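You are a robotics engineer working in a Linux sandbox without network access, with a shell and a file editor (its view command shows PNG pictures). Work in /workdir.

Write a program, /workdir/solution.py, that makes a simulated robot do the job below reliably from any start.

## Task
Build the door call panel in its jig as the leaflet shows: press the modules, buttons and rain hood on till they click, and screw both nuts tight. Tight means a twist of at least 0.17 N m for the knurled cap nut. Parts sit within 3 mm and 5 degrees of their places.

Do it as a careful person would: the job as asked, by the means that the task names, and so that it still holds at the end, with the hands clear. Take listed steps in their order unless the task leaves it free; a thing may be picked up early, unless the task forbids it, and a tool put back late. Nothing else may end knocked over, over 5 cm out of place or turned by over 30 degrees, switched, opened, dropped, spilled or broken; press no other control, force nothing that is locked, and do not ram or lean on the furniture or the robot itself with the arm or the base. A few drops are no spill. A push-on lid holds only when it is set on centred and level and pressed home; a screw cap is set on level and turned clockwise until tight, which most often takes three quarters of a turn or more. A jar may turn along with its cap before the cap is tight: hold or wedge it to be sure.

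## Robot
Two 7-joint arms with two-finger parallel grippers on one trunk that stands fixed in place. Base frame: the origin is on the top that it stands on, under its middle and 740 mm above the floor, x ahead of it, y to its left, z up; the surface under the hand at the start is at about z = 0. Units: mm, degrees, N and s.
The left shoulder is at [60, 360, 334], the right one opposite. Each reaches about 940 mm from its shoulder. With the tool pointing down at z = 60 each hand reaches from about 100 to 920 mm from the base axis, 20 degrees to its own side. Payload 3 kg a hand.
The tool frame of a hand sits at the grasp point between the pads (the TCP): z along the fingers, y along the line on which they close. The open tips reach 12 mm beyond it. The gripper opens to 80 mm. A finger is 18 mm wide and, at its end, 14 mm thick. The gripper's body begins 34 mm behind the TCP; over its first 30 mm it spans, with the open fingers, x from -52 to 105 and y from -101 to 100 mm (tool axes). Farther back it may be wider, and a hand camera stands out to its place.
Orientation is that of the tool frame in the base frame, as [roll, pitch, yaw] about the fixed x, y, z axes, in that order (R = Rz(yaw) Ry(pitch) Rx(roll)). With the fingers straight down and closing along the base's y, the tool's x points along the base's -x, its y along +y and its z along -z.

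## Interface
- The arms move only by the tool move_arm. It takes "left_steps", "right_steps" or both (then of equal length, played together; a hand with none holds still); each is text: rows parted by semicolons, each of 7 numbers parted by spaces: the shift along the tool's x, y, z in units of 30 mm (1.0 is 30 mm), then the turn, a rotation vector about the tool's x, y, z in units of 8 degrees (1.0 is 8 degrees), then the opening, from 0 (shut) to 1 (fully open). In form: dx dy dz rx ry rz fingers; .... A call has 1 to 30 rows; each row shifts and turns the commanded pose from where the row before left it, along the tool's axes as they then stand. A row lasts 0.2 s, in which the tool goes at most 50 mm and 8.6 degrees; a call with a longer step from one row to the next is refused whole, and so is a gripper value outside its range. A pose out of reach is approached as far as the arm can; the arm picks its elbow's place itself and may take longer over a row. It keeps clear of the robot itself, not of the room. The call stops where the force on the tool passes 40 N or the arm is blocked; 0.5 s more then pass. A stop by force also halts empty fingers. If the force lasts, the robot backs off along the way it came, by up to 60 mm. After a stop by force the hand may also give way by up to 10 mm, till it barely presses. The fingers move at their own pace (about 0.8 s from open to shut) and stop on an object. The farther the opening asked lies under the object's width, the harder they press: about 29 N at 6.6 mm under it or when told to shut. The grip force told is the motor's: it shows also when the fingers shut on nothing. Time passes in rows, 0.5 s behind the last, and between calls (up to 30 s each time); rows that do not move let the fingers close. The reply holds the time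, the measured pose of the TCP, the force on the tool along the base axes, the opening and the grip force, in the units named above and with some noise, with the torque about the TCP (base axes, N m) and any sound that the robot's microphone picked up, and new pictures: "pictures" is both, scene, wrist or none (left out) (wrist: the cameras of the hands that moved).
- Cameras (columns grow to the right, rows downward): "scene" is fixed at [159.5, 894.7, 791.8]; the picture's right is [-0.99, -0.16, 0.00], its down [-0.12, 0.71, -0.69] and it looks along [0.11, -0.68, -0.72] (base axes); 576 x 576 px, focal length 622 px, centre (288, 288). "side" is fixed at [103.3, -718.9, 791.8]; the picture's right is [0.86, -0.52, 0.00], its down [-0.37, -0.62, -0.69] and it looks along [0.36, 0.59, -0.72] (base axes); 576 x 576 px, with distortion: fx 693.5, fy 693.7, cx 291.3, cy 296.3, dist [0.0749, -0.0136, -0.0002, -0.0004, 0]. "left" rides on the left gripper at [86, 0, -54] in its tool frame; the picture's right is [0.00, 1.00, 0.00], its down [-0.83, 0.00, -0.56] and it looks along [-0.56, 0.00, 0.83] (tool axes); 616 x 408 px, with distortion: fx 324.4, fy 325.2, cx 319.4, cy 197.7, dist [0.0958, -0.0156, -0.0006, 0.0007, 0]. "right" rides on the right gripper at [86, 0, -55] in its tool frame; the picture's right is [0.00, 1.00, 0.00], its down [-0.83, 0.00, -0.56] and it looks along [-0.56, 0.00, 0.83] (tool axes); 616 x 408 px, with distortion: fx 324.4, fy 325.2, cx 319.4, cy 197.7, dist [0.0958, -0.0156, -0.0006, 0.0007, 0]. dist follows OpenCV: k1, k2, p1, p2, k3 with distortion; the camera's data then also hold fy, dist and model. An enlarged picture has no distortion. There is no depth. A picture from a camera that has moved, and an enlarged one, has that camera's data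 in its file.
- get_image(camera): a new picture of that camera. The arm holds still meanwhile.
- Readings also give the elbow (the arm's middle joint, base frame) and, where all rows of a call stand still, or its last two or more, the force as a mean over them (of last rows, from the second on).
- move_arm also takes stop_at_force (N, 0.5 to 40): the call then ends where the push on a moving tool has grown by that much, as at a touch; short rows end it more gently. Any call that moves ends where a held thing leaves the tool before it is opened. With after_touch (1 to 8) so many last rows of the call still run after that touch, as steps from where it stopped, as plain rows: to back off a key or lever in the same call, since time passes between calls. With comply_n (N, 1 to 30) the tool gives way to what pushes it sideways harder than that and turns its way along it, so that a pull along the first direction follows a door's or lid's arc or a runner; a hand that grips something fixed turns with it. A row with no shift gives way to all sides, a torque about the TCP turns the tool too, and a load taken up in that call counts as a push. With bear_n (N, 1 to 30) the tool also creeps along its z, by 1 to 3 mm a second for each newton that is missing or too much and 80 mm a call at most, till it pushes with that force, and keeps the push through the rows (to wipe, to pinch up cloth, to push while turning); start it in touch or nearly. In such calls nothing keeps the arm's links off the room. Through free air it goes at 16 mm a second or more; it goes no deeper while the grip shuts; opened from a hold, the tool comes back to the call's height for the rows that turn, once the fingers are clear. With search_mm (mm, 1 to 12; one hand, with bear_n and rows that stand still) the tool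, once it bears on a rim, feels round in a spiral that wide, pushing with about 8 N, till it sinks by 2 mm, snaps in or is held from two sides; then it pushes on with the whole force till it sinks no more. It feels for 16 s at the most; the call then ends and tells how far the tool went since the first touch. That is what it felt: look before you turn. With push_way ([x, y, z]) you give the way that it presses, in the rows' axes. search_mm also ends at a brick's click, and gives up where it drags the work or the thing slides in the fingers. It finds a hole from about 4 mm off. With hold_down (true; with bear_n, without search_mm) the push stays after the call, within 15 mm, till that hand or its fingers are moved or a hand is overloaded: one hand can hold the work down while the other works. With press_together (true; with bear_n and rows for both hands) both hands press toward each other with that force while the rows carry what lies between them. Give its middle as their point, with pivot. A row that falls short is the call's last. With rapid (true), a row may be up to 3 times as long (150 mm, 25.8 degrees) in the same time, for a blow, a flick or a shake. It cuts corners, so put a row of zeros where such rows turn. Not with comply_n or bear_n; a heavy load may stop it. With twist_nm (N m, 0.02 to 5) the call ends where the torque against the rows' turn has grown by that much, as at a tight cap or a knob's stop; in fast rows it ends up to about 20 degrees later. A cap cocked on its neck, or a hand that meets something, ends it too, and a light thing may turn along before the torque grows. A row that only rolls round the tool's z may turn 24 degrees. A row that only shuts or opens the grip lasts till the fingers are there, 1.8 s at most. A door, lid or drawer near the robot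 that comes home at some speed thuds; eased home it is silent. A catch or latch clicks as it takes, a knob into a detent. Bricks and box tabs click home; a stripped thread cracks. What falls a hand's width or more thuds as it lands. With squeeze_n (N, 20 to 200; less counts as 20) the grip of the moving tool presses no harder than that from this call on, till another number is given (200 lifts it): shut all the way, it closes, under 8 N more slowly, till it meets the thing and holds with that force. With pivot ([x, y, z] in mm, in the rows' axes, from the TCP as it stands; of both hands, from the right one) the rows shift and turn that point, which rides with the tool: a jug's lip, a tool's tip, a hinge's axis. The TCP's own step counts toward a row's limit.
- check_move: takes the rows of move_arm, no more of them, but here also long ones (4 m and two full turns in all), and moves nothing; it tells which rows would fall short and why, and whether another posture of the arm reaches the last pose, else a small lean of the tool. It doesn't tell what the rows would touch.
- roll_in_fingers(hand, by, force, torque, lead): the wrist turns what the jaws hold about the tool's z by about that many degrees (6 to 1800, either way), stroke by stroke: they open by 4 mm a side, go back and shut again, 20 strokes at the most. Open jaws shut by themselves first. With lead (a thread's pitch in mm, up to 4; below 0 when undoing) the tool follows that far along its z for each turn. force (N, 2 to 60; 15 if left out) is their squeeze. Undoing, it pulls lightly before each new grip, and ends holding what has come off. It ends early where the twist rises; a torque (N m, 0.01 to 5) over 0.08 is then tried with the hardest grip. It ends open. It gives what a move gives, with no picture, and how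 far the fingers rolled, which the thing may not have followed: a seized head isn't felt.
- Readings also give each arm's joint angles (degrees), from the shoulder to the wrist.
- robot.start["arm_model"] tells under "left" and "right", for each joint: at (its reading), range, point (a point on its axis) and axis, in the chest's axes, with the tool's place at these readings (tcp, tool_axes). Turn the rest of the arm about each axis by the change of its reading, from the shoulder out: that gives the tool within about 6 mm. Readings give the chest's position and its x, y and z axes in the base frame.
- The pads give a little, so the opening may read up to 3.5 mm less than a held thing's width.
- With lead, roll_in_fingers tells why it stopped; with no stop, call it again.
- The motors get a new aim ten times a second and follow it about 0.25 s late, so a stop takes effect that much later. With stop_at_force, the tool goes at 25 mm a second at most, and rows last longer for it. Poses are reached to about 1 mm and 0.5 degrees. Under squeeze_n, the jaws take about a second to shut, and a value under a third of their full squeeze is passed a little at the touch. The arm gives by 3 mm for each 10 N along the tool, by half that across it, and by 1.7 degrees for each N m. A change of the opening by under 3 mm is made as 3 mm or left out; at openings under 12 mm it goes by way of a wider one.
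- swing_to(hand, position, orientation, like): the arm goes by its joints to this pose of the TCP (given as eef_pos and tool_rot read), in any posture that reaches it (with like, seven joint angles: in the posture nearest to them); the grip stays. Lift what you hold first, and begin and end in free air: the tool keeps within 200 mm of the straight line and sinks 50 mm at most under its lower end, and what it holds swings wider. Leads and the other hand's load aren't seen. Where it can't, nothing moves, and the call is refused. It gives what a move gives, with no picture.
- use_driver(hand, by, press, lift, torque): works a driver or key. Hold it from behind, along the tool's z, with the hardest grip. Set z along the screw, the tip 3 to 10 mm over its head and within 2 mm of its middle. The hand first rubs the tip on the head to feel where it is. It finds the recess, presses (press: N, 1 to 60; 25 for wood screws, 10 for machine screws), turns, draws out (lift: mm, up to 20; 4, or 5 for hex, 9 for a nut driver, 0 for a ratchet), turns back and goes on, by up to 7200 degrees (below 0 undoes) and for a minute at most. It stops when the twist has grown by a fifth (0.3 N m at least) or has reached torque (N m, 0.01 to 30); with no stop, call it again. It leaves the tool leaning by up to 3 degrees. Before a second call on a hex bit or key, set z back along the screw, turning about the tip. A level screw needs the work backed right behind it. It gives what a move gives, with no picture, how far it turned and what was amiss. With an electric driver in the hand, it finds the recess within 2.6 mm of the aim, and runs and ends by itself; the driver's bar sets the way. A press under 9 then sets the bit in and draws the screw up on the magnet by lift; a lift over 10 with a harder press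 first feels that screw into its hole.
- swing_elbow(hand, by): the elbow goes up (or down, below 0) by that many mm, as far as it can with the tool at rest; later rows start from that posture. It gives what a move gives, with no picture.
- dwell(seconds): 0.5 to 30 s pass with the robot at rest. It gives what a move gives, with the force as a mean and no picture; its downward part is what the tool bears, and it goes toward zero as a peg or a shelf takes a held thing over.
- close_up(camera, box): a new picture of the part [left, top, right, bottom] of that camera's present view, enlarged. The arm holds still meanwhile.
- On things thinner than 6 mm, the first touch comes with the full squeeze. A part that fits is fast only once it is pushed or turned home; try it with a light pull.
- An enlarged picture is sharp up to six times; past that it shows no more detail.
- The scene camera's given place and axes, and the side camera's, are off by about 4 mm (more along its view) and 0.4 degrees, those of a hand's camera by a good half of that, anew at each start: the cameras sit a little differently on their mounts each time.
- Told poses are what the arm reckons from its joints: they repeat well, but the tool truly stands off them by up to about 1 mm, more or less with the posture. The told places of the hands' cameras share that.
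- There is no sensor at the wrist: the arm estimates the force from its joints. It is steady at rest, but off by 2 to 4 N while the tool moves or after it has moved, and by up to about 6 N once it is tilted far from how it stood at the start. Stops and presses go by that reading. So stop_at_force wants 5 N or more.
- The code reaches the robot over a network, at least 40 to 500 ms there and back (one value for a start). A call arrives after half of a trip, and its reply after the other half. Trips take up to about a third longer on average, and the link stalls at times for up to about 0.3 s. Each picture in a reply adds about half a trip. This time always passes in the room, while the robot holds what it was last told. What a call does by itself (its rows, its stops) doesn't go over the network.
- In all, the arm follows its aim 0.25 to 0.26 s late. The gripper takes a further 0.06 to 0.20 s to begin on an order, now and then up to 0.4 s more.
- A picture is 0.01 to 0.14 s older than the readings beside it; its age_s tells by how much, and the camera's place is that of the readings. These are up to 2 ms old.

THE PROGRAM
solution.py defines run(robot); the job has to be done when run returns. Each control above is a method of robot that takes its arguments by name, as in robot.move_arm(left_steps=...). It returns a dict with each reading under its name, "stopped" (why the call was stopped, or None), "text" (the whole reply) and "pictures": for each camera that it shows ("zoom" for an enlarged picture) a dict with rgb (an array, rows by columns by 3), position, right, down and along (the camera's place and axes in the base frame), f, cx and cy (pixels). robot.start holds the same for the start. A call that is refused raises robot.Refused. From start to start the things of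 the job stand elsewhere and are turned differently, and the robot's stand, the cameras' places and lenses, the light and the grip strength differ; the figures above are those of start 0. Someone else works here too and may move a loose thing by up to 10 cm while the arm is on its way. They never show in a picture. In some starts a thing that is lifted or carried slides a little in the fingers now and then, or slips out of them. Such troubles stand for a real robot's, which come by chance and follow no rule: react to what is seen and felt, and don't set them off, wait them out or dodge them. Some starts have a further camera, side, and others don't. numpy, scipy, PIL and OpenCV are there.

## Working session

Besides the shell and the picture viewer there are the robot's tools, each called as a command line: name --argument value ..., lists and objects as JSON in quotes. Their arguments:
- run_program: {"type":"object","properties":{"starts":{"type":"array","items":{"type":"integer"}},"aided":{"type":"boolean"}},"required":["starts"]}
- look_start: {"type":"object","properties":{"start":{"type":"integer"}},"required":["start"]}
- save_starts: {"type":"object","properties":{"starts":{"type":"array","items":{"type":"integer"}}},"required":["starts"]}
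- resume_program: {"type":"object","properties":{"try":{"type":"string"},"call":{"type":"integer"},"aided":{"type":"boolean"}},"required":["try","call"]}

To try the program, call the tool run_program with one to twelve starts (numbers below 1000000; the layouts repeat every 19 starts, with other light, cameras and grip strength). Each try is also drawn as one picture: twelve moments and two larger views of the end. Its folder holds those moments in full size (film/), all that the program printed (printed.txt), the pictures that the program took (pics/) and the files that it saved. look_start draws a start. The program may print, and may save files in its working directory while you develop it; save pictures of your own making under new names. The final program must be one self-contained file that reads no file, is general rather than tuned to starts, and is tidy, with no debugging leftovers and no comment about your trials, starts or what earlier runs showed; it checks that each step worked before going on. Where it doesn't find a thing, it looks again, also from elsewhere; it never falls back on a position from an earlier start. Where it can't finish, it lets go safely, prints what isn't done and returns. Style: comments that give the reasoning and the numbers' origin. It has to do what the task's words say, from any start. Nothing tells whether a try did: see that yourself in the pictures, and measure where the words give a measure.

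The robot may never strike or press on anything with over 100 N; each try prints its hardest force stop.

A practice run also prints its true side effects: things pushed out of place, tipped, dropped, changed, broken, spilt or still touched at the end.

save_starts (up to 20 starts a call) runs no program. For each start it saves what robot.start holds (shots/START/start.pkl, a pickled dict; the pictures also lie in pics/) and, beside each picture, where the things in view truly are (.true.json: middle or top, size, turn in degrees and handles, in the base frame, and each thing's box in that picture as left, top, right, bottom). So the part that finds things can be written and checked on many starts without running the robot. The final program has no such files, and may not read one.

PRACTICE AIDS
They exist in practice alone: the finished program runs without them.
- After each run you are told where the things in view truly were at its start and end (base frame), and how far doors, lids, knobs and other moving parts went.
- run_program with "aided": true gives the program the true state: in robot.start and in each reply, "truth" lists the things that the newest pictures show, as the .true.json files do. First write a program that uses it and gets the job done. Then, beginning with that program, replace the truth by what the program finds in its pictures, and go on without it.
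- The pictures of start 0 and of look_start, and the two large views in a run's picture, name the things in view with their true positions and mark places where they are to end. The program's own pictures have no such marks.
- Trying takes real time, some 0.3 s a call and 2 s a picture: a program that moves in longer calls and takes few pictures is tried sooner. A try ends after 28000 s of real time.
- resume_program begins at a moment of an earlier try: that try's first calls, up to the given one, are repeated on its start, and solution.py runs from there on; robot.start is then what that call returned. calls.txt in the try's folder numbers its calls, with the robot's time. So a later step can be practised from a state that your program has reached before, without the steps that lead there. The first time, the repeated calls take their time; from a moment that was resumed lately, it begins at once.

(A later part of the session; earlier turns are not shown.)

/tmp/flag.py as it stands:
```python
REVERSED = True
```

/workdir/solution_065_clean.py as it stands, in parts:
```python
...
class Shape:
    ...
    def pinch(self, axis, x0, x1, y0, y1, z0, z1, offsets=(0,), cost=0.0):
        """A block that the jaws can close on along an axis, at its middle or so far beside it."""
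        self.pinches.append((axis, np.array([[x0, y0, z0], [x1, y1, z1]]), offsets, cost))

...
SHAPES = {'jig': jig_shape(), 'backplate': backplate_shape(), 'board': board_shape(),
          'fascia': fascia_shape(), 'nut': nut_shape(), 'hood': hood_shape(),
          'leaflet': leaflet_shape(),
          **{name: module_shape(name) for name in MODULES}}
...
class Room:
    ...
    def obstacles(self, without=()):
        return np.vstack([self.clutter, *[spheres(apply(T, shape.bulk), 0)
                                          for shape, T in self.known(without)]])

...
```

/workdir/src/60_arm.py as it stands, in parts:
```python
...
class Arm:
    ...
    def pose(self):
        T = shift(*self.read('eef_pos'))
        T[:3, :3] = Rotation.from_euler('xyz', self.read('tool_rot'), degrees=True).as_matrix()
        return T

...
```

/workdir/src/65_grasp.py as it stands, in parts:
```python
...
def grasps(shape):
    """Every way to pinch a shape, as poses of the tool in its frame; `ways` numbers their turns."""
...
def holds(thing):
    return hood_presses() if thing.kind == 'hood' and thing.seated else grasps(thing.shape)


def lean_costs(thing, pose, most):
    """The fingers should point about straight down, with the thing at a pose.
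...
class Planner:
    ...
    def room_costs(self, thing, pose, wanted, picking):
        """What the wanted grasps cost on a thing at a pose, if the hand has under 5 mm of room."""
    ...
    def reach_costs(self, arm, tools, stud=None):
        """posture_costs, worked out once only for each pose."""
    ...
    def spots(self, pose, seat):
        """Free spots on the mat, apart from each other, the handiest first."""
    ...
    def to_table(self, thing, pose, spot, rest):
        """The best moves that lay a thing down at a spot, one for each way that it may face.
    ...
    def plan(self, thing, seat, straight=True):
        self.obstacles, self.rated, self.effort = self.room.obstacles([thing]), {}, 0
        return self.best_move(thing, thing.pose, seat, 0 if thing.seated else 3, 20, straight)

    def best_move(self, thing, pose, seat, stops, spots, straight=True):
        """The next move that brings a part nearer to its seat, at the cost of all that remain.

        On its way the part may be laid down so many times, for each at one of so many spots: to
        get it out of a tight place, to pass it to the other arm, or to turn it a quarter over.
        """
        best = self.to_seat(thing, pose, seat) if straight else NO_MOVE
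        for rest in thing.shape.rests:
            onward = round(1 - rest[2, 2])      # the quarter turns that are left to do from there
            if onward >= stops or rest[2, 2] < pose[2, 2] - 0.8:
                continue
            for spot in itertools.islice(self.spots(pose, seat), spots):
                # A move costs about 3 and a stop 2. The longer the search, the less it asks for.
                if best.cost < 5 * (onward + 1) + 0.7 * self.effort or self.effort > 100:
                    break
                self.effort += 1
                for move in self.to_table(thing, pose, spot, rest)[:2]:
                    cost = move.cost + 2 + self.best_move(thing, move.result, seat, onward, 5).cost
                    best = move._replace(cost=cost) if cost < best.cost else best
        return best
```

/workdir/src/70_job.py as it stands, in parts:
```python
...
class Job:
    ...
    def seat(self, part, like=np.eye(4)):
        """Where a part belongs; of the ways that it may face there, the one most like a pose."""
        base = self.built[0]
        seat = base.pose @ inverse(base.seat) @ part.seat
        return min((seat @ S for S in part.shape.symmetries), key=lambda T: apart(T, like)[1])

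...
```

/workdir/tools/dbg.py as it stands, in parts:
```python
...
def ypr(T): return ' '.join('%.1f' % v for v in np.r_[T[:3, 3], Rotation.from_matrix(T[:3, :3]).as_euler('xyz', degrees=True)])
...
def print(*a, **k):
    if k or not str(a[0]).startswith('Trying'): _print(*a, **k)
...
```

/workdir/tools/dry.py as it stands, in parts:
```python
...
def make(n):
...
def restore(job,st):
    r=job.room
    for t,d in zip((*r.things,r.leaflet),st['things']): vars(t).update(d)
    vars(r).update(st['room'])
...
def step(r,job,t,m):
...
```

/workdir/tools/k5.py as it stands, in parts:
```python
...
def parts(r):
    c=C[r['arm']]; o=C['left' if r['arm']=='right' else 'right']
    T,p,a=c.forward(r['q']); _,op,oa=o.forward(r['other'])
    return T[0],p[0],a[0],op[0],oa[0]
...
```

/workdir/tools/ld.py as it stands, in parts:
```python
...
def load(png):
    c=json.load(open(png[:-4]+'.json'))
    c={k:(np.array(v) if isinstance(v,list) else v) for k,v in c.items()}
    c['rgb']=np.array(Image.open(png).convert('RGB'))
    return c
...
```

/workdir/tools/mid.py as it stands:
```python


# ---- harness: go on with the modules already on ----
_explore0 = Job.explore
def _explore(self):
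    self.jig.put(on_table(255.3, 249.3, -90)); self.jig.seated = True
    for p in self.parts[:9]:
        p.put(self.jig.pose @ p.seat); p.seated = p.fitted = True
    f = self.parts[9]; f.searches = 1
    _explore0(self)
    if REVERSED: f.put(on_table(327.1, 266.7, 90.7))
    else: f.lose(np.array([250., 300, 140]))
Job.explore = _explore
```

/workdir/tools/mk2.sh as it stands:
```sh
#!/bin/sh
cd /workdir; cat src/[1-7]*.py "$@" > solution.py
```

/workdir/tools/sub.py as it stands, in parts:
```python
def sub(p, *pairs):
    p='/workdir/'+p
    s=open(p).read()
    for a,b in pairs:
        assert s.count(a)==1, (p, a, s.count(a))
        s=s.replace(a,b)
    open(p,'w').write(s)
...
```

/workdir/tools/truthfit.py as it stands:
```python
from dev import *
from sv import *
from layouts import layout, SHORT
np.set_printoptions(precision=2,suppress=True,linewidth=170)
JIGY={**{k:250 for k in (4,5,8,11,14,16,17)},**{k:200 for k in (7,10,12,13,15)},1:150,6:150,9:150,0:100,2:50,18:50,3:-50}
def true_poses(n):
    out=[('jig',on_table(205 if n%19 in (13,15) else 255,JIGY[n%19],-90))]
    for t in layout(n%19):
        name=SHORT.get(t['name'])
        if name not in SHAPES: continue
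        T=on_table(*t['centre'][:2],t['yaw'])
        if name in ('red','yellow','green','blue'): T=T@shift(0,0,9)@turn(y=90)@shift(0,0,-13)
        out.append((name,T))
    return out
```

```bash
cd /workdir; cp solution_065_clean.py solution.py; grep -E "PLAN|TROUBLE|fit reach fascia|inspect|CHECK|random" runs/067_start4131/log.txt | cut -c1-190; echo "REVERSED = False" > /tmp/flag.py; tools/mk2.sh tools/dbg.py /tmp/flag.py tools/mid.py
```

```text
  67 1920.5 PLAN fascia cpu 8 right cost 3.5 w 48 lean 0/0 G -0.0 0.0 23.5 180.0 0.0 180.0 -> seat
  90 1965.2   fit reach fascia sup 0.69 by [-2.06 -4.13 0.26 0.11 -0.01 -0.33] 325.0 262.6 0.3 -0.0 -0.1 90.4
  90 1965.2   fit reach fascia sup 0.90 by [-0.04 4.77 -0.08 -0.02 -0.00 0.00] 325.0 267.3 0.2 0.0 0.1 -89.6
  90 1965.2 TROUBLE the fascia lies the other way round
  91 1967.4 PLAN fascia cpu 15 right cost 6.3 w 23 lean 0/0 G -30.0 -0.0 25.5 180.0 0.0 -90.0 -> 390.0 200.0 0.0 0.0 0.0 -90.0
  96 1979.8   fit reach fascia sup 0.85 by [-0.31 0.09 0.17 -0.04 -0.06 0.03] 324.7 267.4 0.4 0.1 0.0 -89.6
  96 1979.8   fit reach fascia sup 0.65 by [-0.16 0.15 0.20 -0.04 -0.04 -0.04] 324.5 267.6 0.6 -0.1 -0.0 90.4
 110 2004.9 PLAN fascia cpu 17 right cost 0.5 w 48 lean 0/0 G -0.0 0.0 17.5 180.0 0.0 0.0 -> seat
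 119 2015.6   fit reach fascia sup 0.92 by [0.14 -0.16 0.34 0.10 -0.01 -0.09] 390.1 199.8 0.3 0.0 0.1 -90.1
 119 2015.6   fit reach fascia sup 0.69 by [0.00 -4.89 0.02 0.08 -0.02 0.01] 390.1 194.9 0.4 -0.0 -0.2 89.9
 138 2044.0   CHECK fascia miss 0.6 [-0.02 0.28 -0.19 0.06 0.13 0.02]
 138 2044.0 PLAN nut cpu 35 right cost 7.9 w 23 lean 0/0 G 0.0 -0.0 18.0 180.0 -0.0 150.0 -> seat
 174 2117.5 TROUBLE the nut slipped out of the fingers
 182 2126.7 PLAN nut cpu 40 right cost 23.1 w 23 lean 45/-30 G -6.2 0.0 -4.2 0.0 45.0 0.0 -> 475.6 -16.8 11.5 150.0 90.0 0.0
 203 2165.8 PLAN nut cpu 57 left cost 15.6 w 23 lean 45/-30 G -7.8 0.0 13.8 180.0 45.0 180.0 -> 470.0 -20.0 0.0 0.0 0.0 150.0
 276 2309.3 PLAN nut cpu 68 right cost 8.7 w 23 lean 0/0 G -0.0 -0.0 18.0 -180.0 0.0 -120.0 -> seat
 457 2623.3   CHECK nut miss 1.8 [0.75 0.07 -0.42 1.10 3.08 -0.22]
 457 2623.3 PLAN nut cpu 71 right cost 3.0 w 23 lean 0/0 G 0.0 -0.0 16.0 180.0 0.0 -60.0 -> seat
 611 2910.0   CHECK nut miss 0.9 [-0.46 0.60 -0.28 -0.02 0.69 -0.02]
 611 2910.0 PLAN hood cpu 79 right cost 5.8 w 3 lean -15/-15 G -2.6 26.0 38.8 180.0 15.0 0.0 -> seat
 644 2966.6   CHECK hood miss 2.1 [-0.83 -0.54 1.59 0.04 0.59 -0.36]
 644 2966.6 TROUBLE the hood is not home yet
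 644 2966.6 PLAN hood cpu 86 right cost 5.8 w 56 lean -20/-20 G 2.0 -5.8 46.5 -165.5 14.5 135.7 -> seat
```

resume_program --try "065_start4131" --call 1584

```text
start 4131: the program ran to its end; ended at 6308 s after 1698 calls; force stops 0; side effects: none; picture: runs/068_start4131/film.png
truly, at the start (base frame, mm): panel backplate middle [354.0, 300.0, 21.0], turned -96.0 degrees; long bus board middle [246.0, 691.0, 9.0], turned -9.0 degrees; panel fascia middle [447.0, 261.0, 10.0], turned -93.0 degrees; camera module middle [386.0, -52.0, 13.0], turned 78.0 degrees; speaker module middle [532.0, 88.0, 13.0], turned -166.0 degrees; red flat button middle [305.0, -99.0, 9.0], turned 58.0 degrees; yellow flat button middle [108.0, -218.0, 9.0], turned 135.0 degrees; green flat button middle [294.0, -31.0, 9.0], turned -50.0 degrees; blue flat button middle [132.0, 108.0, 9.0], turned 66.0 degrees; reader module middle [395.0, 7.0, 13.0], turned 73.0 degrees; knurled cap nut middle [199.0, 131.0, 7.0], turned -62.0 degrees; knurled cap nut middle [645.0, 70.0, 7.0], turned 42.0 degrees; rain hood middle [367.0, -230.0, 17.0], turned -63.0 degrees; leaflet middle [641.0, 348.0, 133.0], turned -79.0 degrees; sealed screw tub middle [696.0, -250.0, 32.0], turned -86.0 degrees; wire reel middle [686.0, -360.0, 24.0], turned -83.0 degrees
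truly, at the end (base frame, mm): panel backplate middle [256.0, 250.0, 31.0], turned -90.0 degrees; long bus board middle [256.0, 249.0, 29.0], turned -90.0 degrees; panel fascia middle [287.0, 425.0, 38.0], turned -139.0 degrees; camera module middle [256.0, 347.0, 35.0], turned 92.0 degrees; speaker module middle [256.0, 309.0, 35.0], turned -90.0 degrees; red flat button middle [256.0, 257.0, 35.0], turned 90.0 degrees; yellow flat button middle [255.0, 235.0, 35.0], turned 90.0 degrees; green flat button middle [255.0, 213.0, 35.0], turned -90.0 degrees; blue flat button middle [255.0, 191.0, 35.0], turned 90.0 degrees; reader module middle [255.0, 156.0, 35.0], turned -90.0 degrees; knurled cap nut middle [147.0, 173.0, 7.0], turned -64.0 degrees; knurled cap nut middle [645.0, 70.0, 7.0], turned 42.0 degrees; rain hood middle [367.0, -230.0, 17.0], turned -63.0 degrees
Giving up: the fascia could not be fitted.
Not done: fascia, nut, nut, hood.
```

```bash
cd /workdir; cp solution_065_clean.py solution.py; grep -E "PLAN|TROUBLE|fit reach fascia|inspect|CHECK|random" runs/068_start4131/log.txt | cut -c1-170 | head -50; ls runs/068_start4131 | grep state
```

```text
  83 3136.6   inspect fascia 0.49 guess 282.5 423.4 -0.0 0.1 0.1 39.9 now 281.5 427.2 46.9 -147.1 -4.0 -139.3
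 105 3178.9   inspect fascia 0.48 guess 269.5 424.6 50.5 -123.4 -1.3 -138.0 now 281.5 427.2 46.9 -147.1 -4.0 -139.3
 115 3203.8   inspect fascia 0.42 guess 294.9 439.5 6.5 1.6 -1.2 -141.8 now 281.5 427.2 46.9 -147.1 -4.0 -139.3
 125 3229.3   inspect fascia 0.31 guess 309.6 450.5 136.8 166.8 86.9 -16.5 now 281.5 427.2 46.9 -147.1 -4.0 -139.3
 254 3462.0   inspect fascia 0.59 guess 276.5 413.1 59.3 -179.2 1.0 -142.7 now 283.2 427.3 49.1 -146.3 -7.2 -138.8
 254 3462.0 PLAN fascia cpu 81
 254 3462.0 TROUBLE no way is found to move the fascia
 274 3504.9   inspect fascia 0.56 guess 288.6 415.8 32.7 173.7 3.2 -141.5 now 283.2 428.0 51.2 -145.7 -7.2 -138.9
 274 3504.9 PLAN fascia cpu 95
 274 3504.9 TROUBLE no way is found to move the fascia
 300 3553.3   inspect fascia 0.45 guess 263.9 405.5 42.5 173.1 -8.1 -139.8 now 268.4 414.5 50.4 -146.4 -6.7 -138.8
 310 3577.9   inspect fascia 0.55 guess 292.1 430.0 14.6 -5.1 -4.6 -138.8 now 283.5 427.0 49.7 -146.0 -6.4 -138.8
 320 3603.1   inspect fascia 0.27 guess 360.4 450.8 128.4 -3.0 85.9 122.8 now 283.5 427.0 49.7 -146.0 -6.4 -138.8
 450 3828.1   inspect fascia 0.57 guess 275.1 412.1 60.7 178.9 3.8 -143.2 now 283.3 427.1 49.0 -146.1 -6.7 -138.8
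 450 3828.1 PLAN fascia cpu 156
 450 3828.1 TROUBLE no way is found to move the fascia
 476 3877.9   inspect fascia 0.55 guess 279.9 415.1 67.1 172.6 -1.7 -141.5 now 282.7 426.7 50.3 -145.9 -6.7 -138.8
 486 3902.1   inspect fascia 0.53 guess 284.4 421.9 24.2 170.4 -0.4 -143.1 now 282.7 426.7 50.3 -145.9 -6.7 -138.8
 496 3928.3   inspect fascia 0.34 guess 295.8 467.8 25.4 90.7 -0.1 39.5 now 282.7 426.7 50.3 -145.9 -6.7 -138.8
 628 4160.1   inspect fascia 0.58 guess 286.7 423.2 39.3 178.3 -7.1 -142.7 now 282.5 428.3 46.4 -146.5 -7.2 -138.9
 628 4160.1 PLAN fascia cpu 219
 628 4160.1 TROUBLE no way is found to move the fascia
 648 4205.5   inspect fascia 0.55 guess 286.7 423.2 43.7 173.8 -9.0 -141.9 now 283.6 427.1 48.6 -146.1 -6.8 -138.8
 648 4205.5 PLAN fascia cpu 235
 648 4205.5 TROUBLE no way is found to move the fascia
 674 4255.6   inspect fascia 0.57 guess 286.9 415.1 39.3 173.7 -1.8 -142.9 now 283.4 427.1 47.9 -146.1 -6.8 -138.8
 674 4255.6 PLAN fascia cpu 250
 674 4255.6 TROUBLE no way is found to move the fascia
 700 4303.9   inspect fascia 0.51 guess 262.4 405.2 36.4 172.8 -1.7 -141.0 now 282.1 426.4 47.5 -146.3 -5.4 -138.9
 710 4328.1   inspect fascia 0.53 guess 279.9 415.1 72.3 173.6 -2.5 -141.4 now 282.3 427.8 50.5 -145.7 -5.4 -139.0
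 720 4352.4   inspect fascia 0.37 guess 293.0 466.5 28.7 97.4 -1.7 39.1 now 282.3 427.8 50.5 -145.7 -5.4 -139.0
 850 4582.6   inspect fascia 0.58 guess 273.4 411.2 59.5 177.7 3.9 -143.1 now 283.1 427.4 48.7 -146.2 -7.0 -138.8
 850 4582.6 PLAN fascia cpu 309
 850 4582.6 TROUBLE no way is found to move the fascia
 870 4625.5   inspect fascia 0.42 guess 263.1 405.4 37.3 171.1 -3.7 -141.4
 880 4650.8   inspect fascia 0.45 guess 268.7 436.7 59.4 -99.3 -5.6 -139.3 now 282.5 423.7 18.6 -10.1 -6.8 -138.9
 890 4675.4   inspect fascia 0.37 guess 292.0 467.8 29.8 100.0 -1.4 38.9 now 282.5 423.7 18.6 -10.1 -6.8 -138.9
1016 4896.2   inspect fascia 0.41 guess 291.7 439.7 0.2 -0.0 -0.0 -138.7 now 291.7 439.7 0.2 -0.0 -0.0 -138.7
1036 4935.4   inspect fascia 0.48 guess 287.9 424.0 41.1 178.1 -8.0 -142.9 now 291.7 439.7 0.2 -0.0 -0.0 -138.7
1046 4960.0   inspect fascia 0.38 guess 243.4 384.2 40.1 159.3 -5.7 -141.9 now 291.7 439.7 0.2 -0.0 -0.0 -138.7
1056 4984.0   inspect fascia 0.50 guess 303.4 444.8 56.5 23.6 5.9 41.8 now 291.7 439.7 0.2 -0.0 -0.0 -138.7
1066 5009.2   inspect fascia 0.53 guess 291.7 439.7 0.2 -0.0 -0.0 -138.7 now 283.5 427.1 49.2 -146.0 -6.4 -138.8
1066 5009.2 PLAN fascia cpu 420
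1066 5009.2 TROUBLE no way is found to move the fascia
1092 5062.6   inspect fascia 0.41 guess 260.6 404.1 34.7 171.8 1.8 -142.3
1102 5090.7   inspect fascia 0.56 guess 308.0 411.4 41.9 86.4 -1.5 -136.4 now 283.6 427.5 50.2 -147.1 -7.0 -138.9
1102 5090.7 PLAN fascia cpu 456
1102 5090.7 TROUBLE no way is found to move the fascia
1128 5145.5   inspect fascia 0.44 guess 260.3 404.7 35.9 176.6 2.4 -142.1 now 275.7 421.9 53.1 -145.3 -6.9 -138.8
1138 5172.0   inspect fascia 0.58 guess 281.8 414.8 71.9 172.3 -4.0 -141.3 now 283.2 427.1 47.7 -146.3 -6.9 -138.8
state_0254.pkl
state_0274.pkl
state_0450.pkl
state_0628.pkl
state_0648.pkl
state_0674.pkl
state_0850.pkl
state_1066.pkl
state_1102.pkl
state_1138.pkl
state_1158.pkl
state_1184.pkl
state_1380.pkl
state_1400.pkl
state_1426.pkl
state_1472.pkl
state_1492.pkl
state_1688.pkl
```

```bash
cd /workdir/tools; cat why.py; grep -n "pinch(" ../src/20_shapes.py
```

```text
import sys
from tight import *
def case(where,kind,want):
    rng=np.random.default_rng(1)
    for n in range(16):
        r,job=make(n); i=next(i for i,t in enumerate(job.parts) if t.kind==kind); f=job.parts[i]
        for t in job.parts[:i]: t.pose=job.seat(t); t.fitted=t.seated=True
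        if kind!='fascia' and i<9 and where=='leaf': job.parts[9].pose=None
        f.pose,k,yaw,gap=place(job,f,where,rng)
        if n in want: yield n,r,job,f
CASES=[('jig','camera',[4]),('jig','red',[4]),('jig','nut',[4,7,9]),('jig','board',[8]),('leaf','hood',[1,8,10,13,14,15]),('jig','hood',[2,3,6])]
def skew(shape,pose):
    rows=[]
    for way,(yaw,l) in enumerate(itertools.product(range(0,360,15),range(-45,46,15))):
        T=inverse(pose)@shift(*apply(pose,shape.middle))@turn(z=yaw)@turn(y=l)@DOWN
        a=apply(inverse(T),shape.corners)[:,1]
        if np.ptp(a)<72: rows+=[(T@shift(y=(a.max()+a.min())/2,z=-b),np.ptp(a).round(),b/5,way) for b in (0,5,10,15)]
    return Grasps(*map(np.array,zip(*rows)))
if __name__=='__main__':
  import dev
  for where,kind,want in CASES:
    for n,r,job,f in case(where,kind,want):
        P=job.planner; out=[]; g=P.moves.__globals__; old=g['holds']
        for name in ('square','skew'):
            if name=='skew':
                if f.shape.is_long: continue
                S=skew(f.shape,f.pose); g['holds']=lambda t:S
            P.obstacles,P.rated=job.room.obstacles([f]),{}
            G=g['holds'](f); c=G.costs+lean_costs(f,f.pose,45); c=c+P.room_costs(f,f.pose,np.isfinite(c),True)
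            ms=P.moves(f,f.pose,[(f.pose,None)],45)
            out.append('%s room %d moves %d %s'%(name,np.isfinite(c).sum(),len(ms),'%.1f w%d'%(ms[0].cost,ms[0].width) if ms else ''))
        g['holds']=old
        print(where,kind,n,f.middle.round(),'jig',job.jig.pose[:2,3].round(),*out,sep=' | ',flush=True)
61:    def pinch(self, axis, x0, x1, y0, y1, z0, z1, offsets=(0,), cost=0.0):
189:    s.pinch('y', -142, 142, -24, 24, 0, 16, (0, -20, 20, -40, 40, -60, 60))
190:    s.pinch('z', -142, 142, -24, 24, 0, 16, (0, -40, 40))
204:    s.pinch('y', BLOCK_X - 6, BLOCK_X + 6, -14, 14, 1.6, 16.6)
205:    s.pinch('x', BLOCK_X - 6, BLOCK_X + 6, -14, 14, 1.6, 16.6, cost=1.0)
233:    s.pinch('y', -142, 142, -24, 24, 0, 19.5, (0, -20, 20, -40, 40, -60, 60))
234:    s.pinch('z', -142, 142, -24, 24, 0, 19.5, (0, -40, 40))
236:    s.pinch('x', bars[4], bars[5], -15.75, 15.75, 14, 19.5)
263:    s.pinch('y', -a, a, -15, 15, 0, 23.5, (0, -a / 3, a / 3))
264:    s.pinch('x', -a, a, -15, 15, 0, 23.5, (0, -7, 7, -13, 13), cost=0.3)
265:    s.pinch('z', -a, a, -14, 14, 0, 25, (0, -5, 5), cost=0.6)
275:    s.pinch('y', -5, 5, -11.3, 11.3, 0, 12, (0, -4, 4))
276:    s.pinch('z', -8, 8, -8, 8, 0, 13)       # for one that has rolled up against something
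296:        s.pinch('y', -20, 6, 26 * a - 1.5, 26 * a + 1.5, 12, 33, (0, -7, 7), cost=2.5)
298:        s.pinch('x', -27.5, 27.5, 20.5 * a, 27.5 * a, 0, 18, cost=7.0)
299:        s.pinch('z', -27.5, 2.5, 20.5 * a, 27.5 * a, 0, 33, cost=7.0)
300:    s.pinch('y', -27.5, 14, -27.5, 27.5, 0, 33, (0, -10, 10))
301:    s.pinch('x', -27.5, -24.5, -20, 20, 12, 33, (0, -8, 8), cost=2.0)
```

```bash
cd /workdir/tools; cat > t_.py <<'E'
from dry import *
import time
def tryit(tag):
    r,job=make(4131); restore(job,pickle.load(open('/workdir/runs/068_start4131/state_0450.pkl','rb'))); f=job.parts[9]; P=job.planner
    P.obstacles,P.rated=job.room.obstacles([f]),{}
    G=holds(f); c=G.costs+lean_costs(f,f.pose,45); n1=np.isfinite(c).sum(); c=c+P.room_costs(f,f.pose,np.isfinite(c),True); i=np.flatnonzero(np.isfinite(c))
    print(tag,'grasps',len(c),'lean ok',n1,'room ok',len(i),sorted(set(G.poses[i,0,3].round(-1))),[np.isfinite(P.reach_costs(a,f.pose@G.poses[i])).sum() if len(i) else 0 for a in job.arms])
    t=time.process_time(); m=P.plan(f,job.seat(f)); print('  plan',m.cost,m.arm and (m.arm.name,m.width,ypr(m.grasp),ypr(m.result)),'%.0fs'%(time.process_time()-t))
tryit('as is')
SHAPES['fascia'].pinch('y',-142,142,-24,24,0,19.5,(-90,90,-120,120),4); grasps.cache_clear(); tryit('far')
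E
python3 t_.py
```

```text
as is grasps 3820 lean ok 542 room ok 411 [np.float64(-60.0), np.float64(-50.0), np.float64(-40.0), np.float64(-30.0), np.float64(-20.0), np.float64(-10.0), np.float64(0.0), np.float64(10.0), np.float64(20.0), np.float64(30.0), np.float64(40.0), np.float64(50.0), np.float64(60.0), np.float64(70.0)] [np.int64(32), np.int64(0)]
  plan inf None 3s
far grasps 4844 lean ok 798 room ok 586 [np.float64(-120.0), np.float64(-90.0), np.float64(-80.0), np.float64(-60.0), np.float64(-50.0), np.float64(-40.0), np.float64(-30.0), np.float64(-20.0), np.float64(-10.0), np.float64(0.0), np.float64(10.0), np.float64(20.0), np.float64(30.0), np.float64(40.0), np.float64(50.0), np.float64(60.0), np.float64(70.0), np.float64(90.0), np.float64(100.0), np.float64(120.0), np.float64(130.0)] [np.int64(64), np.int64(0)]
  plan inf None 5s
```

```bash
cd /workdir/tools; cat > t_.py <<'E'
from dry import *
import time
def tryit(tag):
    r,job=make(4131); restore(job,pickle.load(open('/workdir/runs/068_start4131/state_0450.pkl','rb'))); f=job.parts[9]; P=job.planner
    P.obstacles,P.rated=job.room.obstacles([f]),{}
    G=holds(f); c=G.costs+lean_costs(f,f.pose,45); c=c+P.room_costs(f,f.pose,np.isfinite(c),True); i=np.flatnonzero(np.isfinite(c))
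    rc=P.reach_costs(job.arms[0],f.pose@G.poses[i]); j=i[np.isfinite(rc)]
    print(tag,sorted({(int(G.poses[k,0,3].round(-1)),int(G.widths[k]),int(G.ways[k])) for k in j}), np.sort(rc)[:3])
    for spot in itertools.islice(P.spots(f.pose,job.seat(f)),3):
        print(spot,[len(P.to_table(f,f.pose,spot,rest)) for rest in f.shape.rests])
    t=time.process_time(); m=P.plan(f,job.seat(f)); print('  plan',m.cost,m.arm and (m.arm.name,m.width,ypr(m.grasp),ypr(m.result)),'%.0fs'%(time.process_time()-t))
tryit('as is')
for o in (-60,60): SHAPES['fascia'].pinch('y',-142,142,-24,24,0,19.5,(o,),1)
grasps.cache_clear(); tryit('60')
for o in (-100,100): SHAPES['fascia'].pinch('y',-142,142,-24,24,0,19.5,(o,),4)
grasps.cache_clear(); tryit('100')
E
python3 t_.py
```

```text
as is [(-60, 48, 24), (-60, 48, 26), (-40, 48, 26), (-20, 48, 26), (0, 48, 26)] [0.1 0.1 0.1]
[390. 200.   0.] [0, 0, 0, 0, 0, 2]
[450. 160.   0.] [0, 0, 0, 0, 0, 4]
[390. 120.   0.] [0, 0, 0, 0, 0, 4]
  plan inf None 3s
60 [(-60, 48, 24), (-60, 48, 26), (-60, 48, 168), (-60, 48, 170), (-40, 48, 26), (-20, 48, 26), (0, 48, 26)] [0.1 0.1 0.1]
[390. 200.   0.] [0, 0, 0, 0, 0, 2]
[450. 160.   0.] [0, 0, 0, 0, 0, 4]
[390. 120.   0.] [0, 0, 0, 0, 0, 4]
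  plan inf None 4s
100 [(-100, 48, 262), (-100, 48, 263), (-100, 48, 264), (-100, 48, 266), (-60, 48, 24), (-60, 48, 26), (-60, 48, 168), (-60, 48, 170), (-40, 48, 26), (-20, 48, 26), (0, 48, 26)] [0.1 0.1 0.1]
[390. 200.   0.] [0, 0, 0, 0, 0, 2]
[450. 160.   0.] [0, 0, 0, 0, 0, 4]
[390. 120.   0.] [0, 0, 0, 0, 0, 4]
  plan inf None 5s
```

```bash
cd /workdir/tools; cat > t_.py <<'E'
from dry import *
import time
r,job=make(4131); restore(job,pickle.load(open('/workdir/runs/068_start4131/state_0450.pkl','rb'))); f=job.parts[9]; P=job.planner
old=Planner.to_table; import collections; cnt=collections.Counter()
def tt(self,thing,pose,spot,rest):
    m=old(self,thing,pose,spot,rest); cnt[(pose[2,:3].round(1).tolist().__str__(),rest[2,:3].round().tolist().__str__(),bool(m))]+=1; return m
Planner.to_table=tt
m=P.plan(f,job.seat(f)); print(m.cost,P.effort); [print(k,v) for k,v in cnt.items()]
E
python3 t_.py
```

```text
inf 101
('[0.1, -0.6, -0.8]', '[0.0, 0.0, 1.0]', False) 20
('[0.1, -0.6, -0.8]', '[-1.0, 0.0, 0.0]', False) 20
('[0.1, -0.6, -0.8]', '[1.0, 0.0, 0.0]', False) 20
('[0.1, -0.6, -0.8]', '[0.0, 1.0, 0.0]', False) 20
('[0.1, -0.6, -0.8]', '[0.0, -1.0, 0.0]', False) 20
('[0.1, -0.6, -0.8]', '[0.0, 0.0, -1.0]', True) 1
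```

```bash
cd /workdir/tools; cat > /tmp/e.py <<'E'
from sub import *
sub('src/65_grasp.py',('or self.effort > 100:','or self.effort > 250:'))
E
python3 - < /tmp/e.py; cat >> t_.py <<'E'
print(time.process_time())
for k in range(5):
    if m.arm is None: break
    print('%.1f'%m.cost,m.arm.name,m.width,ypr(m.grasp),m.result is not None and ypr(m.result),step(r,job,f,m))
    if f.fitted: break
    m=P.plan(f,job.seat(f))
E
python3 t_.py
```

```text
17.440467997136622 117
('[0.1, -0.6, -0.8]', '[0.0, 0.0, 1.0]', False) 20
('[0.1, -0.6, -0.8]', '[-1.0, 0.0, 0.0]', False) 20
('[0.1, -0.6, -0.8]', '[1.0, 0.0, 0.0]', False) 20
('[0.1, -0.6, -0.8]', '[0.0, 1.0, 0.0]', False) 20
('[0.1, -0.6, -0.8]', '[0.0, -1.0, 0.0]', False) 20
('[0.1, -0.6, -0.8]', '[0.0, 0.0, -1.0]', True) 1
('[0.0, 0.0, -1.0]', '[0.0, 0.0, 1.0]', False) 10
('[0.0, 0.0, -1.0]', '[-1.0, 0.0, 0.0]', True) 2
('[-1.0, 0.0, 0.0]', '[0.0, 0.0, 1.0]', True) 4
7.74754553
17.4 left 48.0 [-2.61, 0.0, 0.0, 0.0, 15.0, 0.0] [390.0, 200.0, 19.5, 180.0, 0.0, 90.0] None
10.4 left 48.0 [-5.63, 0.0, 0.0, 0.0, 30.0, 0.0] [394.88, 191.56, 142.0, -120.0, 90.0, 0.0] None
6.2 right 48.0 [-65.63, 0.0, 19.5, 180.0, 30.0, 180.0] [450.0, 140.0, 0.0, 0.0, 0.0, 150.0] None
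0.4 right 48.0 [-0.0, 0.0, 17.5, 180.0, 0.0, 0.0] False None<sys>:0: UserWarning: Gimbal lock detected. Setting third angle to zero since it is not possible to uniquely determine all angles.
```

```bash
cd /workdir; tools/mk2.sh tools/dbg.py /tmp/flag.py tools/mid.py; cat /tmp/flag.py
```

```text
REVERSED = False
```

resume_program --try "065_start4131" --call 1584

```text
start 4131: the program ran to its end; ended at 8378 s after 2804 calls; force stops 0; side effects: none; picture: runs/069_start4131/film.png
truly, at the start (base frame, mm): panel backplate middle [354.0, 300.0, 21.0], turned -96.0 degrees; long bus board middle [246.0, 691.0, 9.0], turned -9.0 degrees; panel fascia middle [447.0, 261.0, 10.0], turned -93.0 degrees; camera module middle [386.0, -52.0, 13.0], turned 78.0 degrees; speaker module middle [532.0, 88.0, 13.0], turned -166.0 degrees; red flat button middle [305.0, -99.0, 9.0], turned 58.0 degrees; yellow flat button middle [108.0, -218.0, 9.0], turned 135.0 degrees; green flat button middle [294.0, -31.0, 9.0], turned -50.0 degrees; blue flat button middle [132.0, 108.0, 9.0], turned 66.0 degrees; reader module middle [395.0, 7.0, 13.0], turned 73.0 degrees; knurled cap nut middle [199.0, 131.0, 7.0], turned -62.0 degrees; knurled cap nut middle [645.0, 70.0, 7.0], turned 42.0 degrees; rain hood middle [367.0, -230.0, 17.0], turned -63.0 degrees; leaflet middle [641.0, 348.0, 133.0], turned -79.0 degrees; sealed screw tub middle [696.0, -250.0, 32.0], turned -86.0 degrees; wire reel middle [686.0, -360.0, 24.0], turned -83.0 degrees
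truly, at the end (base frame, mm): panel backplate middle [256.0, 249.0, 31.0], turned -90.0 degrees; long bus board middle [255.0, 249.0, 29.0], turned -90.0 degrees; panel fascia middle [390.0, 389.0, 10.0], turned -89.0 degrees; camera module middle [256.0, 347.0, 35.0], turned 92.0 degrees; speaker module middle [256.0, 309.0, 35.0], turned -90.0 degrees; red flat button middle [255.0, 257.0, 35.0], turned 90.0 degrees; yellow flat button middle [255.0, 235.0, 35.0], turned 90.0 degrees; green flat button middle [255.0, 213.0, 35.0], turned -90.0 degrees; blue flat button middle [255.0, 191.0, 35.0], turned 90.0 degrees; reader module middle [255.0, 156.0, 35.0], turned -90.0 degrees; knurled cap nut middle [147.0, 173.0, 7.0], turned -64.0 degrees; knurled cap nut middle [645.0, 70.0, 7.0], turned 42.0 degrees; rain hood middle [367.0, -230.0, 17.0], turned -63.0 degrees
Giving up: the fascia could not be fitted.
Not done: fascia, nut, nut, hood.
```

```bash
cd /workdir; cp solution_065_clean.py solution.py; grep -E "PLAN|TROUBLE|fit reach fascia|fit view_load|lower|inspect|CHECK|random" runs/069_start4131/log.txt | cut -c1-180 | head -90
```

```text
  95 3151.6   inspect fascia 0.54 guess 274.4 420.4 52.0 -132.4 -1.1 -137.7 now 283.4 427.4 48.9 -147.5 -7.3 -138.9
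 106 3174.4   inspect fascia 0.36 guess 252.1 411.5 21.4 176.3 0.8 -148.8 now 283.4 427.4 48.9 -147.5 -7.3 -138.9
 116 3197.2   inspect fascia 0.41 guess 298.7 439.0 8.9 11.5 0.8 -141.6 now 283.4 427.4 48.9 -147.5 -7.3 -138.9
 247 3430.3   inspect fascia 0.40 guess 233.2 383.1 40.4 172.9 -0.8 -145.1 now 283.4 427.4 48.9 -147.5 -7.3 -138.9
 257 3452.8   inspect fascia 0.56 guess 275.6 413.8 57.3 178.8 0.5 -142.7 now 283.7 427.9 50.2 -145.1 -7.8 -139.0
 257 3452.8 PLAN fascia cpu 68 left cost 16.3 w 48 lean 41/15 G -2.6 0.0 0.0 0.0 15.0 0.0 -> 390.0 200.0 19.5 180.0 0.0 90.0
 264 3478.7   fit reach fascia sup 0.65 by [-1.76 -0.42 -3.99 -1.60 1.16 0.17] 284.7 429.4 46.2 -146.7 -6.7 -138.6
 264 3478.7   fit reach fascia sup 0.56 by [3.44 0.43 -0.41 -0.27 -0.42 -0.25] 282.4 426.8 45.8 147.0 7.1 41.2
 266 3483.4 TROUBLE the hand met something over the fascia
 267 3485.0 PLAN fascia cpu 76 left cost 17.4 w 48 lean 39/15 G -2.6 0.0 0.0 0.0 15.0 0.0 -> 390.0 200.0 19.5 180.0 0.0 90.0
 271 3494.8   fit reach fascia sup 0.38 by [0.42 0.83 -2.91 0.12 0.84 -1.03] 285.0 428.5 43.3 -146.6 -5.8 -139.7
 271 3494.8   fit reach fascia sup 0.28 by [-0.16 0.86 2.30 0.53 1.41 -0.53] 285.6 427.9 45.6 146.1 4.4 39.8
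 271 3494.8 TROUBLE the fascia is not where it was
 294 3526.3   inspect fascia 0.54 guess 288.8 420.5 41.4 175.3 -8.8 -146.9 now 286.2 424.4 48.5 -146.3 -6.7 -143.0
 304 3548.3   inspect fascia 0.35 guess 317.6 445.2 132.2 80.4 -89.2 -149.7 now 286.2 424.4 48.5 -146.3 -6.7 -143.0
 314 3571.8   inspect fascia 0.26 guess 362.6 475.9 130.8 146.8 -86.2 155.0 now 286.2 424.4 48.5 -146.3 -6.7 -143.0
 453 3808.7   inspect fascia 0.37 guess 243.8 394.4 42.1 177.0 -4.6 -149.6 now 286.2 424.4 48.5 -146.3 -6.7 -143.0
 463 3831.4   inspect fascia 0.42 guess 298.6 407.8 31.8 73.0 -1.3 -140.7 now 286.2 424.4 48.5 -146.3 -6.7 -143.0
 473 3854.1   inspect fascia 0.35 guess 179.7 378.4 56.6 117.0 2.4 25.3 now 286.2 424.4 48.5 -146.3 -6.7 -143.0
 473 3854.1 PLAN fascia cpu 151 left cost 20.1 w 48 lean 40/15 G -2.6 0.0 0.0 0.0 15.0 0.0 -> 390.0 200.0 19.5 180.0 0.0 90.0
 479 3877.7   fit reach fascia sup 0.66 by [-2.10 -0.82 -2.58 -0.81 0.19 0.14] 287.4 426.3 46.0 -147.1 -6.5 -142.7
 479 3877.7   fit reach fascia sup 0.51 by [0.85 0.42 -0.75 -0.16 -0.42 -0.24] 287.0 425.5 45.2 147.2 7.0 37.1
 481 3882.3 TROUBLE the hand met something over the fascia
 482 3884.2 PLAN fascia cpu 158 left cost 25.0 w 48 lean 39/15 G -2.6 0.0 0.0 0.0 15.0 0.0 -> 390.0 200.0 19.5 180.0 0.0 90.0
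 486 3894.4   fit reach fascia sup 0.43 by [0.75 0.43 -0.98 -0.02 0.72 -1.03] 287.1 425.5 45.0 -147.1 -5.8 -143.7
 486 3894.4   fit reach fascia sup 0.44 by [-0.05 0.61 3.66 -0.36 1.83 -0.61] 287.5 425.0 48.6 147.5 4.0 35.7
 486 3894.4 TROUBLE the fascia is not where it was
 514 3932.2   inspect fascia 0.41 guess 291.0 414.4 26.4 173.3 -2.7 -148.6
 524 3954.9   inspect fascia 0.44 guess 282.0 410.1 66.8 174.9 -1.4 -148.4 now 291.8 416.7 52.2 179.3 -6.5 -146.1
 534 3980.5   inspect fascia 0.27 guess 339.6 458.0 135.2 166.9 -81.5 -121.4 now 291.8 416.7 52.2 179.3 -6.5 -146.1
 653 4191.0   inspect fascia 0.39 guess 300.1 431.6 0.2 0.0 -0.1 -145.5 now 300.1 431.6 0.2 0.0 -0.1 -145.5
 674 4230.8   inspect fascia 0.42 guess 299.3 405.0 33.4 73.6 -1.6 -143.8 now 300.1 431.6 0.2 0.0 -0.1 -145.5
 684 4254.4   inspect fascia 0.38 guess 243.7 393.5 44.3 176.1 3.7 -153.5 now 300.1 431.6 0.2 0.0 -0.1 -145.5
 694 4278.5   inspect fascia 0.35 guess 306.3 459.0 30.2 96.9 -2.3 31.8 now 300.1 431.6 0.2 0.0 -0.1 -145.5
 704 4302.9   inspect fascia 0.42 guess 300.1 431.6 0.2 0.0 -0.1 -145.5 now 300.1 431.6 0.2 0.0 -0.1 -145.5
 704 4302.9 PLAN fascia cpu 262 left cost 4.1 w 48 lean 30/30 G -5.6 0.0 19.5 180.0 -30.0 0.0 -> 390.0 200.0 0.0 0.0 0.0 90.0
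 710 4325.9   fit reach fascia sup 0.33 by [4.68 0.41 0.25 -0.04 0.05 -1.16] 304.7 432.0 0.4 0.0 -0.1 -146.7
 710 4325.9   fit reach fascia sup 0.34 by [-0.84 -0.65 0.28 -0.03 0.04 0.02] 303.9 431.4 0.7 -0.0 0.2 33.3
 710 4325.9 TROUBLE the fascia is not where it was
 739 4367.3   inspect fascia 0.55 guess 292.8 414.4 40.1 172.9 -8.2 -148.7 now 287.6 422.5 50.0 -146.5 -6.7 -146.1
 750 4394.3   inspect fascia 0.37 guess 258.0 407.6 65.3 -78.5 -7.2 26.5 now 287.6 422.5 50.0 -146.5 -6.7 -146.1
 760 4419.1   inspect fascia 0.34 guess 301.4 460.5 34.0 95.6 0.3 33.3 now 287.6 422.5 50.0 -146.5 -6.7 -146.1
 889 4646.5   inspect fascia 0.42 guess 300.1 403.9 38.2 73.1 -3.6 -143.6 now 287.6 422.5 50.0 -146.5 -6.7 -146.1
 899 4670.5   inspect fascia 0.35 guess 243.9 394.0 24.4 176.5 -1.0 -153.3 now 287.6 422.5 50.0 -146.5 -6.7 -146.1
 909 4694.4   inspect fascia 0.28 guess 319.4 454.2 138.2 -14.0 89.0 -69.6 now 287.6 422.5 50.0 -146.5 -6.7 -146.1
 909 4694.4 PLAN fascia cpu 347 left cost 31.9 w 48 lean 40/15 G -2.6 0.0 0.0 0.0 15.0 0.0 -> 390.0 200.0 19.5 180.0 0.0 90.0
 915 4720.6   fit reach fascia sup 0.67 by [-2.00 -0.53 -4.17 -0.55 0.44 0.31] 288.9 424.0 45.9 -147.1 -6.3 -145.7
 915 4720.6   fit reach fascia sup 0.50 by [-0.06 0.68 -1.41 -0.64 -0.52 -0.33] 289.4 423.5 44.5 147.7 6.8 34.0
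 917 4725.4 TROUBLE the hand met something over the fascia
 918 4727.2 PLAN fascia cpu 355 left cost 24.9 w 23 lean -33/0 G -30.0 0.0 6.0 0.0 -0.0 90.0 -> 390.0 200.0 19.5 180.0 0.0 90.0
 925 4743.5   fit reach fascia sup 0.65 by [0.57 1.69 0.05 -0.69 0.27 -1.46] 289.4 422.3 45.9 -147.8 -6.0 -147.1
 925 4743.5   fit reach fascia sup 0.47 by [-0.11 0.40 -0.27 0.20 -0.21 -0.43] 289.7 422.0 45.7 147.6 6.2 32.4
 930 4752.3 TROUBLE the fascia slipped out of the fingers
 948 4778.1   inspect fascia 0.42 guess 306.1 427.3 -0.6 0.0 -0.1 -156.1 now 296.8 413.4 50.0 170.9 -6.0 -151.6
 971 4819.0   inspect fascia 0.46 guess 274.0 398.0 43.0 170.5 -8.2 -150.5 now 284.9 411.3 19.3 100.4 -5.9 -151.6
 981 4843.3   inspect fascia 0.39 guess 295.3 445.4 25.1 -81.4 -0.6 -154.7 now 284.9 411.3 19.3 100.4 -5.9 -151.6
 991 4867.8   inspect fascia 0.21 guess 369.5 472.0 136.2 132.1 85.9 55.1 now 284.9 411.3 19.3 100.4 -5.9 -151.6
1121 5094.9   inspect fascia 0.55 guess 303.0 401.6 27.8 71.5 -1.5 -148.8 now 292.5 419.0 48.1 -146.8 -6.5 -151.5
1121 5094.9 PLAN fascia cpu 425 left cost 22.5 w 23 lean 34/0 G -30.0 0.0 6.0 0.0 0.0 -90.0 -> 390.0 200.0 19.5 180.0 0.0 90.0
1129 5123.9   fit reach fascia sup 0.65 by [-2.11 -0.14 -2.16 -0.49 0.37 0.25] 294.2 420.1 46.0 -147.3 -6.1 -151.2
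1129 5123.9   fit reach fascia sup 0.58 by [0.07 -0.91 -1.26 0.13 0.46 -0.45] 293.8 420.9 44.7 147.1 5.6 28.3
1134 5132.9 TROUBLE the fascia slipped out of the fingers
1152 5159.0   inspect fascia 0.41 guess 319.0 430.6 -0.2 0.0 -0.0 -158.1 now 319.0 430.6 -0.2 0.0 -0.0 -158.1
1165 5188.1   inspect fascia 0.40 guess 315.8 417.9 2.6 0.1 0.0 -153.2 now 315.8 417.9 2.6 0.1 0.0 -153.2
1185 5225.8   inspect fascia 0.52 guess 301.0 414.8 47.9 173.6 -8.8 -154.2 now 294.9 417.3 47.6 -146.6 -5.5 -153.6
1195 5249.2   inspect fascia 0.30 guess 327.2 460.1 22.9 -91.7 -0.0 -159.7 now 294.9 417.3 47.6 -146.6 -5.5 -153.6
1206 5274.2   inspect fascia 0.36 guess 257.5 430.6 23.9 88.2 -0.0 22.6 now 294.9 417.3 47.6 -146.6 -5.5 -153.6
1336 5502.6   inspect fascia 0.47 guess 304.8 399.8 29.7 70.4 0.5 -151.7 now 294.9 417.3 47.6 -146.6 -5.5 -153.6
1346 5527.5   inspect fascia 0.39 guess 245.2 394.3 30.4 175.2 1.7 -160.7 now 294.9 417.3 47.6 -146.6 -5.5 -153.6
1356 5552.8   inspect fascia 0.34 guess 195.4 368.8 40.0 121.3 3.3 28.6 now 294.9 417.3 47.6 -146.6 -5.5 -153.6
1356 5552.8 PLAN fascia cpu 531 left cost 13.3 w 48 lean 48/-60 G 54.4 0.0 0.0 0.0 30.0 0.0 -> 394.9 191.6 142.0 -120.0 90.0 0.0
1363 5575.8   fit reach fascia sup 0.60 by [-2.27 -1.27 -2.39 -2.82 0.75 0.13] 296.4 419.4 45.2 -149.4 -4.7 -153.2
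1363 5575.8   fit reach fascia sup 0.55 by [-0.01 0.81 -1.46 -0.64 -0.39 -0.32] 296.7 418.7 43.7 150.0 5.1 26.5
1365 5580.4 TROUBLE the hand met something over the fascia
1366 5582.8 PLAN fascia cpu 535 left cost 14.0 w 48 lean 45/-60 G 55.4 0.0 1.7 0.0 30.0 0.0 -> 398.4 195.1 142.0 -150.0 90.0 0.0
1370 5588.7   fit reach fascia sup 0.28 by [0.78 0.31 -2.43 0.41 0.42 -0.43] 295.8 418.8 42.7 -149.0 -4.3 -153.7
1370 5588.7   fit reach fascia sup 0.23 by [-0.61 -0.43 1.56 -0.17 0.16 0.04] 296.2 419.5 44.3 149.2 4.1 26.4
1370 5588.7 TROUBLE the fascia is not where it was
1398 5629.6   inspect fascia 0.43 guess 287.0 404.9 24.9 -7.4 -1.1 -161.9 now 299.7 405.7 46.9 172.2 -5.4 -160.4
1408 5653.5   inspect fascia 0.46 guess 316.7 438.3 32.2 -93.2 2.4 -160.9 now 297.7 411.8 45.7 147.5 5.3 19.6
1418 5678.3   inspect fascia 0.37 guess 202.6 397.1 31.8 87.5 1.2 20.8 now 297.7 411.8 45.7 147.5 5.3 19.6
1538 5894.5   inspect fascia 0.42 guess 315.0 415.5 0.2 0.0 0.0 -163.5 now 315.0 415.5 0.2 0.0 0.0 -163.5
1558 5932.8   inspect fascia 0.42 guess 307.1 392.9 26.0 71.8 -0.9 -158.5 now 315.0 415.5 0.2 0.0 0.0 -163.5
1568 5957.3   inspect fascia 0.40 guess 240.4 385.0 44.3 167.5 -3.7 -162.1 now 315.0 415.5 0.2 0.0 0.0 -163.5
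1578 5981.4   inspect fascia 0.32 guess 185.0 380.0 47.0 123.4 0.1 23.2 now 315.0 415.5 0.2 0.0 0.0 -163.5
1588 6007.3   inspect fascia 0.43 guess 315.0 415.5 0.2 0.0 0.0 -163.5 now 315.0 415.5 0.2 0.0 0.0 -163.5
1588 6007.3 PLAN fascia cpu 638 left cost 5.1 w 48 lean -30/-30 G -65.6 0.0 19.5 180.0 30.0 180.0 -> 390.0 200.0 0.0 0.0 0.0 -90.0
1594 6029.1   fit reach fascia sup 0.24 by [1.55 2.85 -0.36 -0.03 0.08 0.57] 316.6 418.3 -0.1 0.0 -0.1 -163.0
1594 6029.1   fit reach fascia sup 0.25 by [-1.28 -0.27 -0.32 -0.00 -0.01 0.00] 315.3 418.0 -0.5 -0.0 0.1 17.0
1594 6029.1 TROUBLE the fascia is not where it was
```

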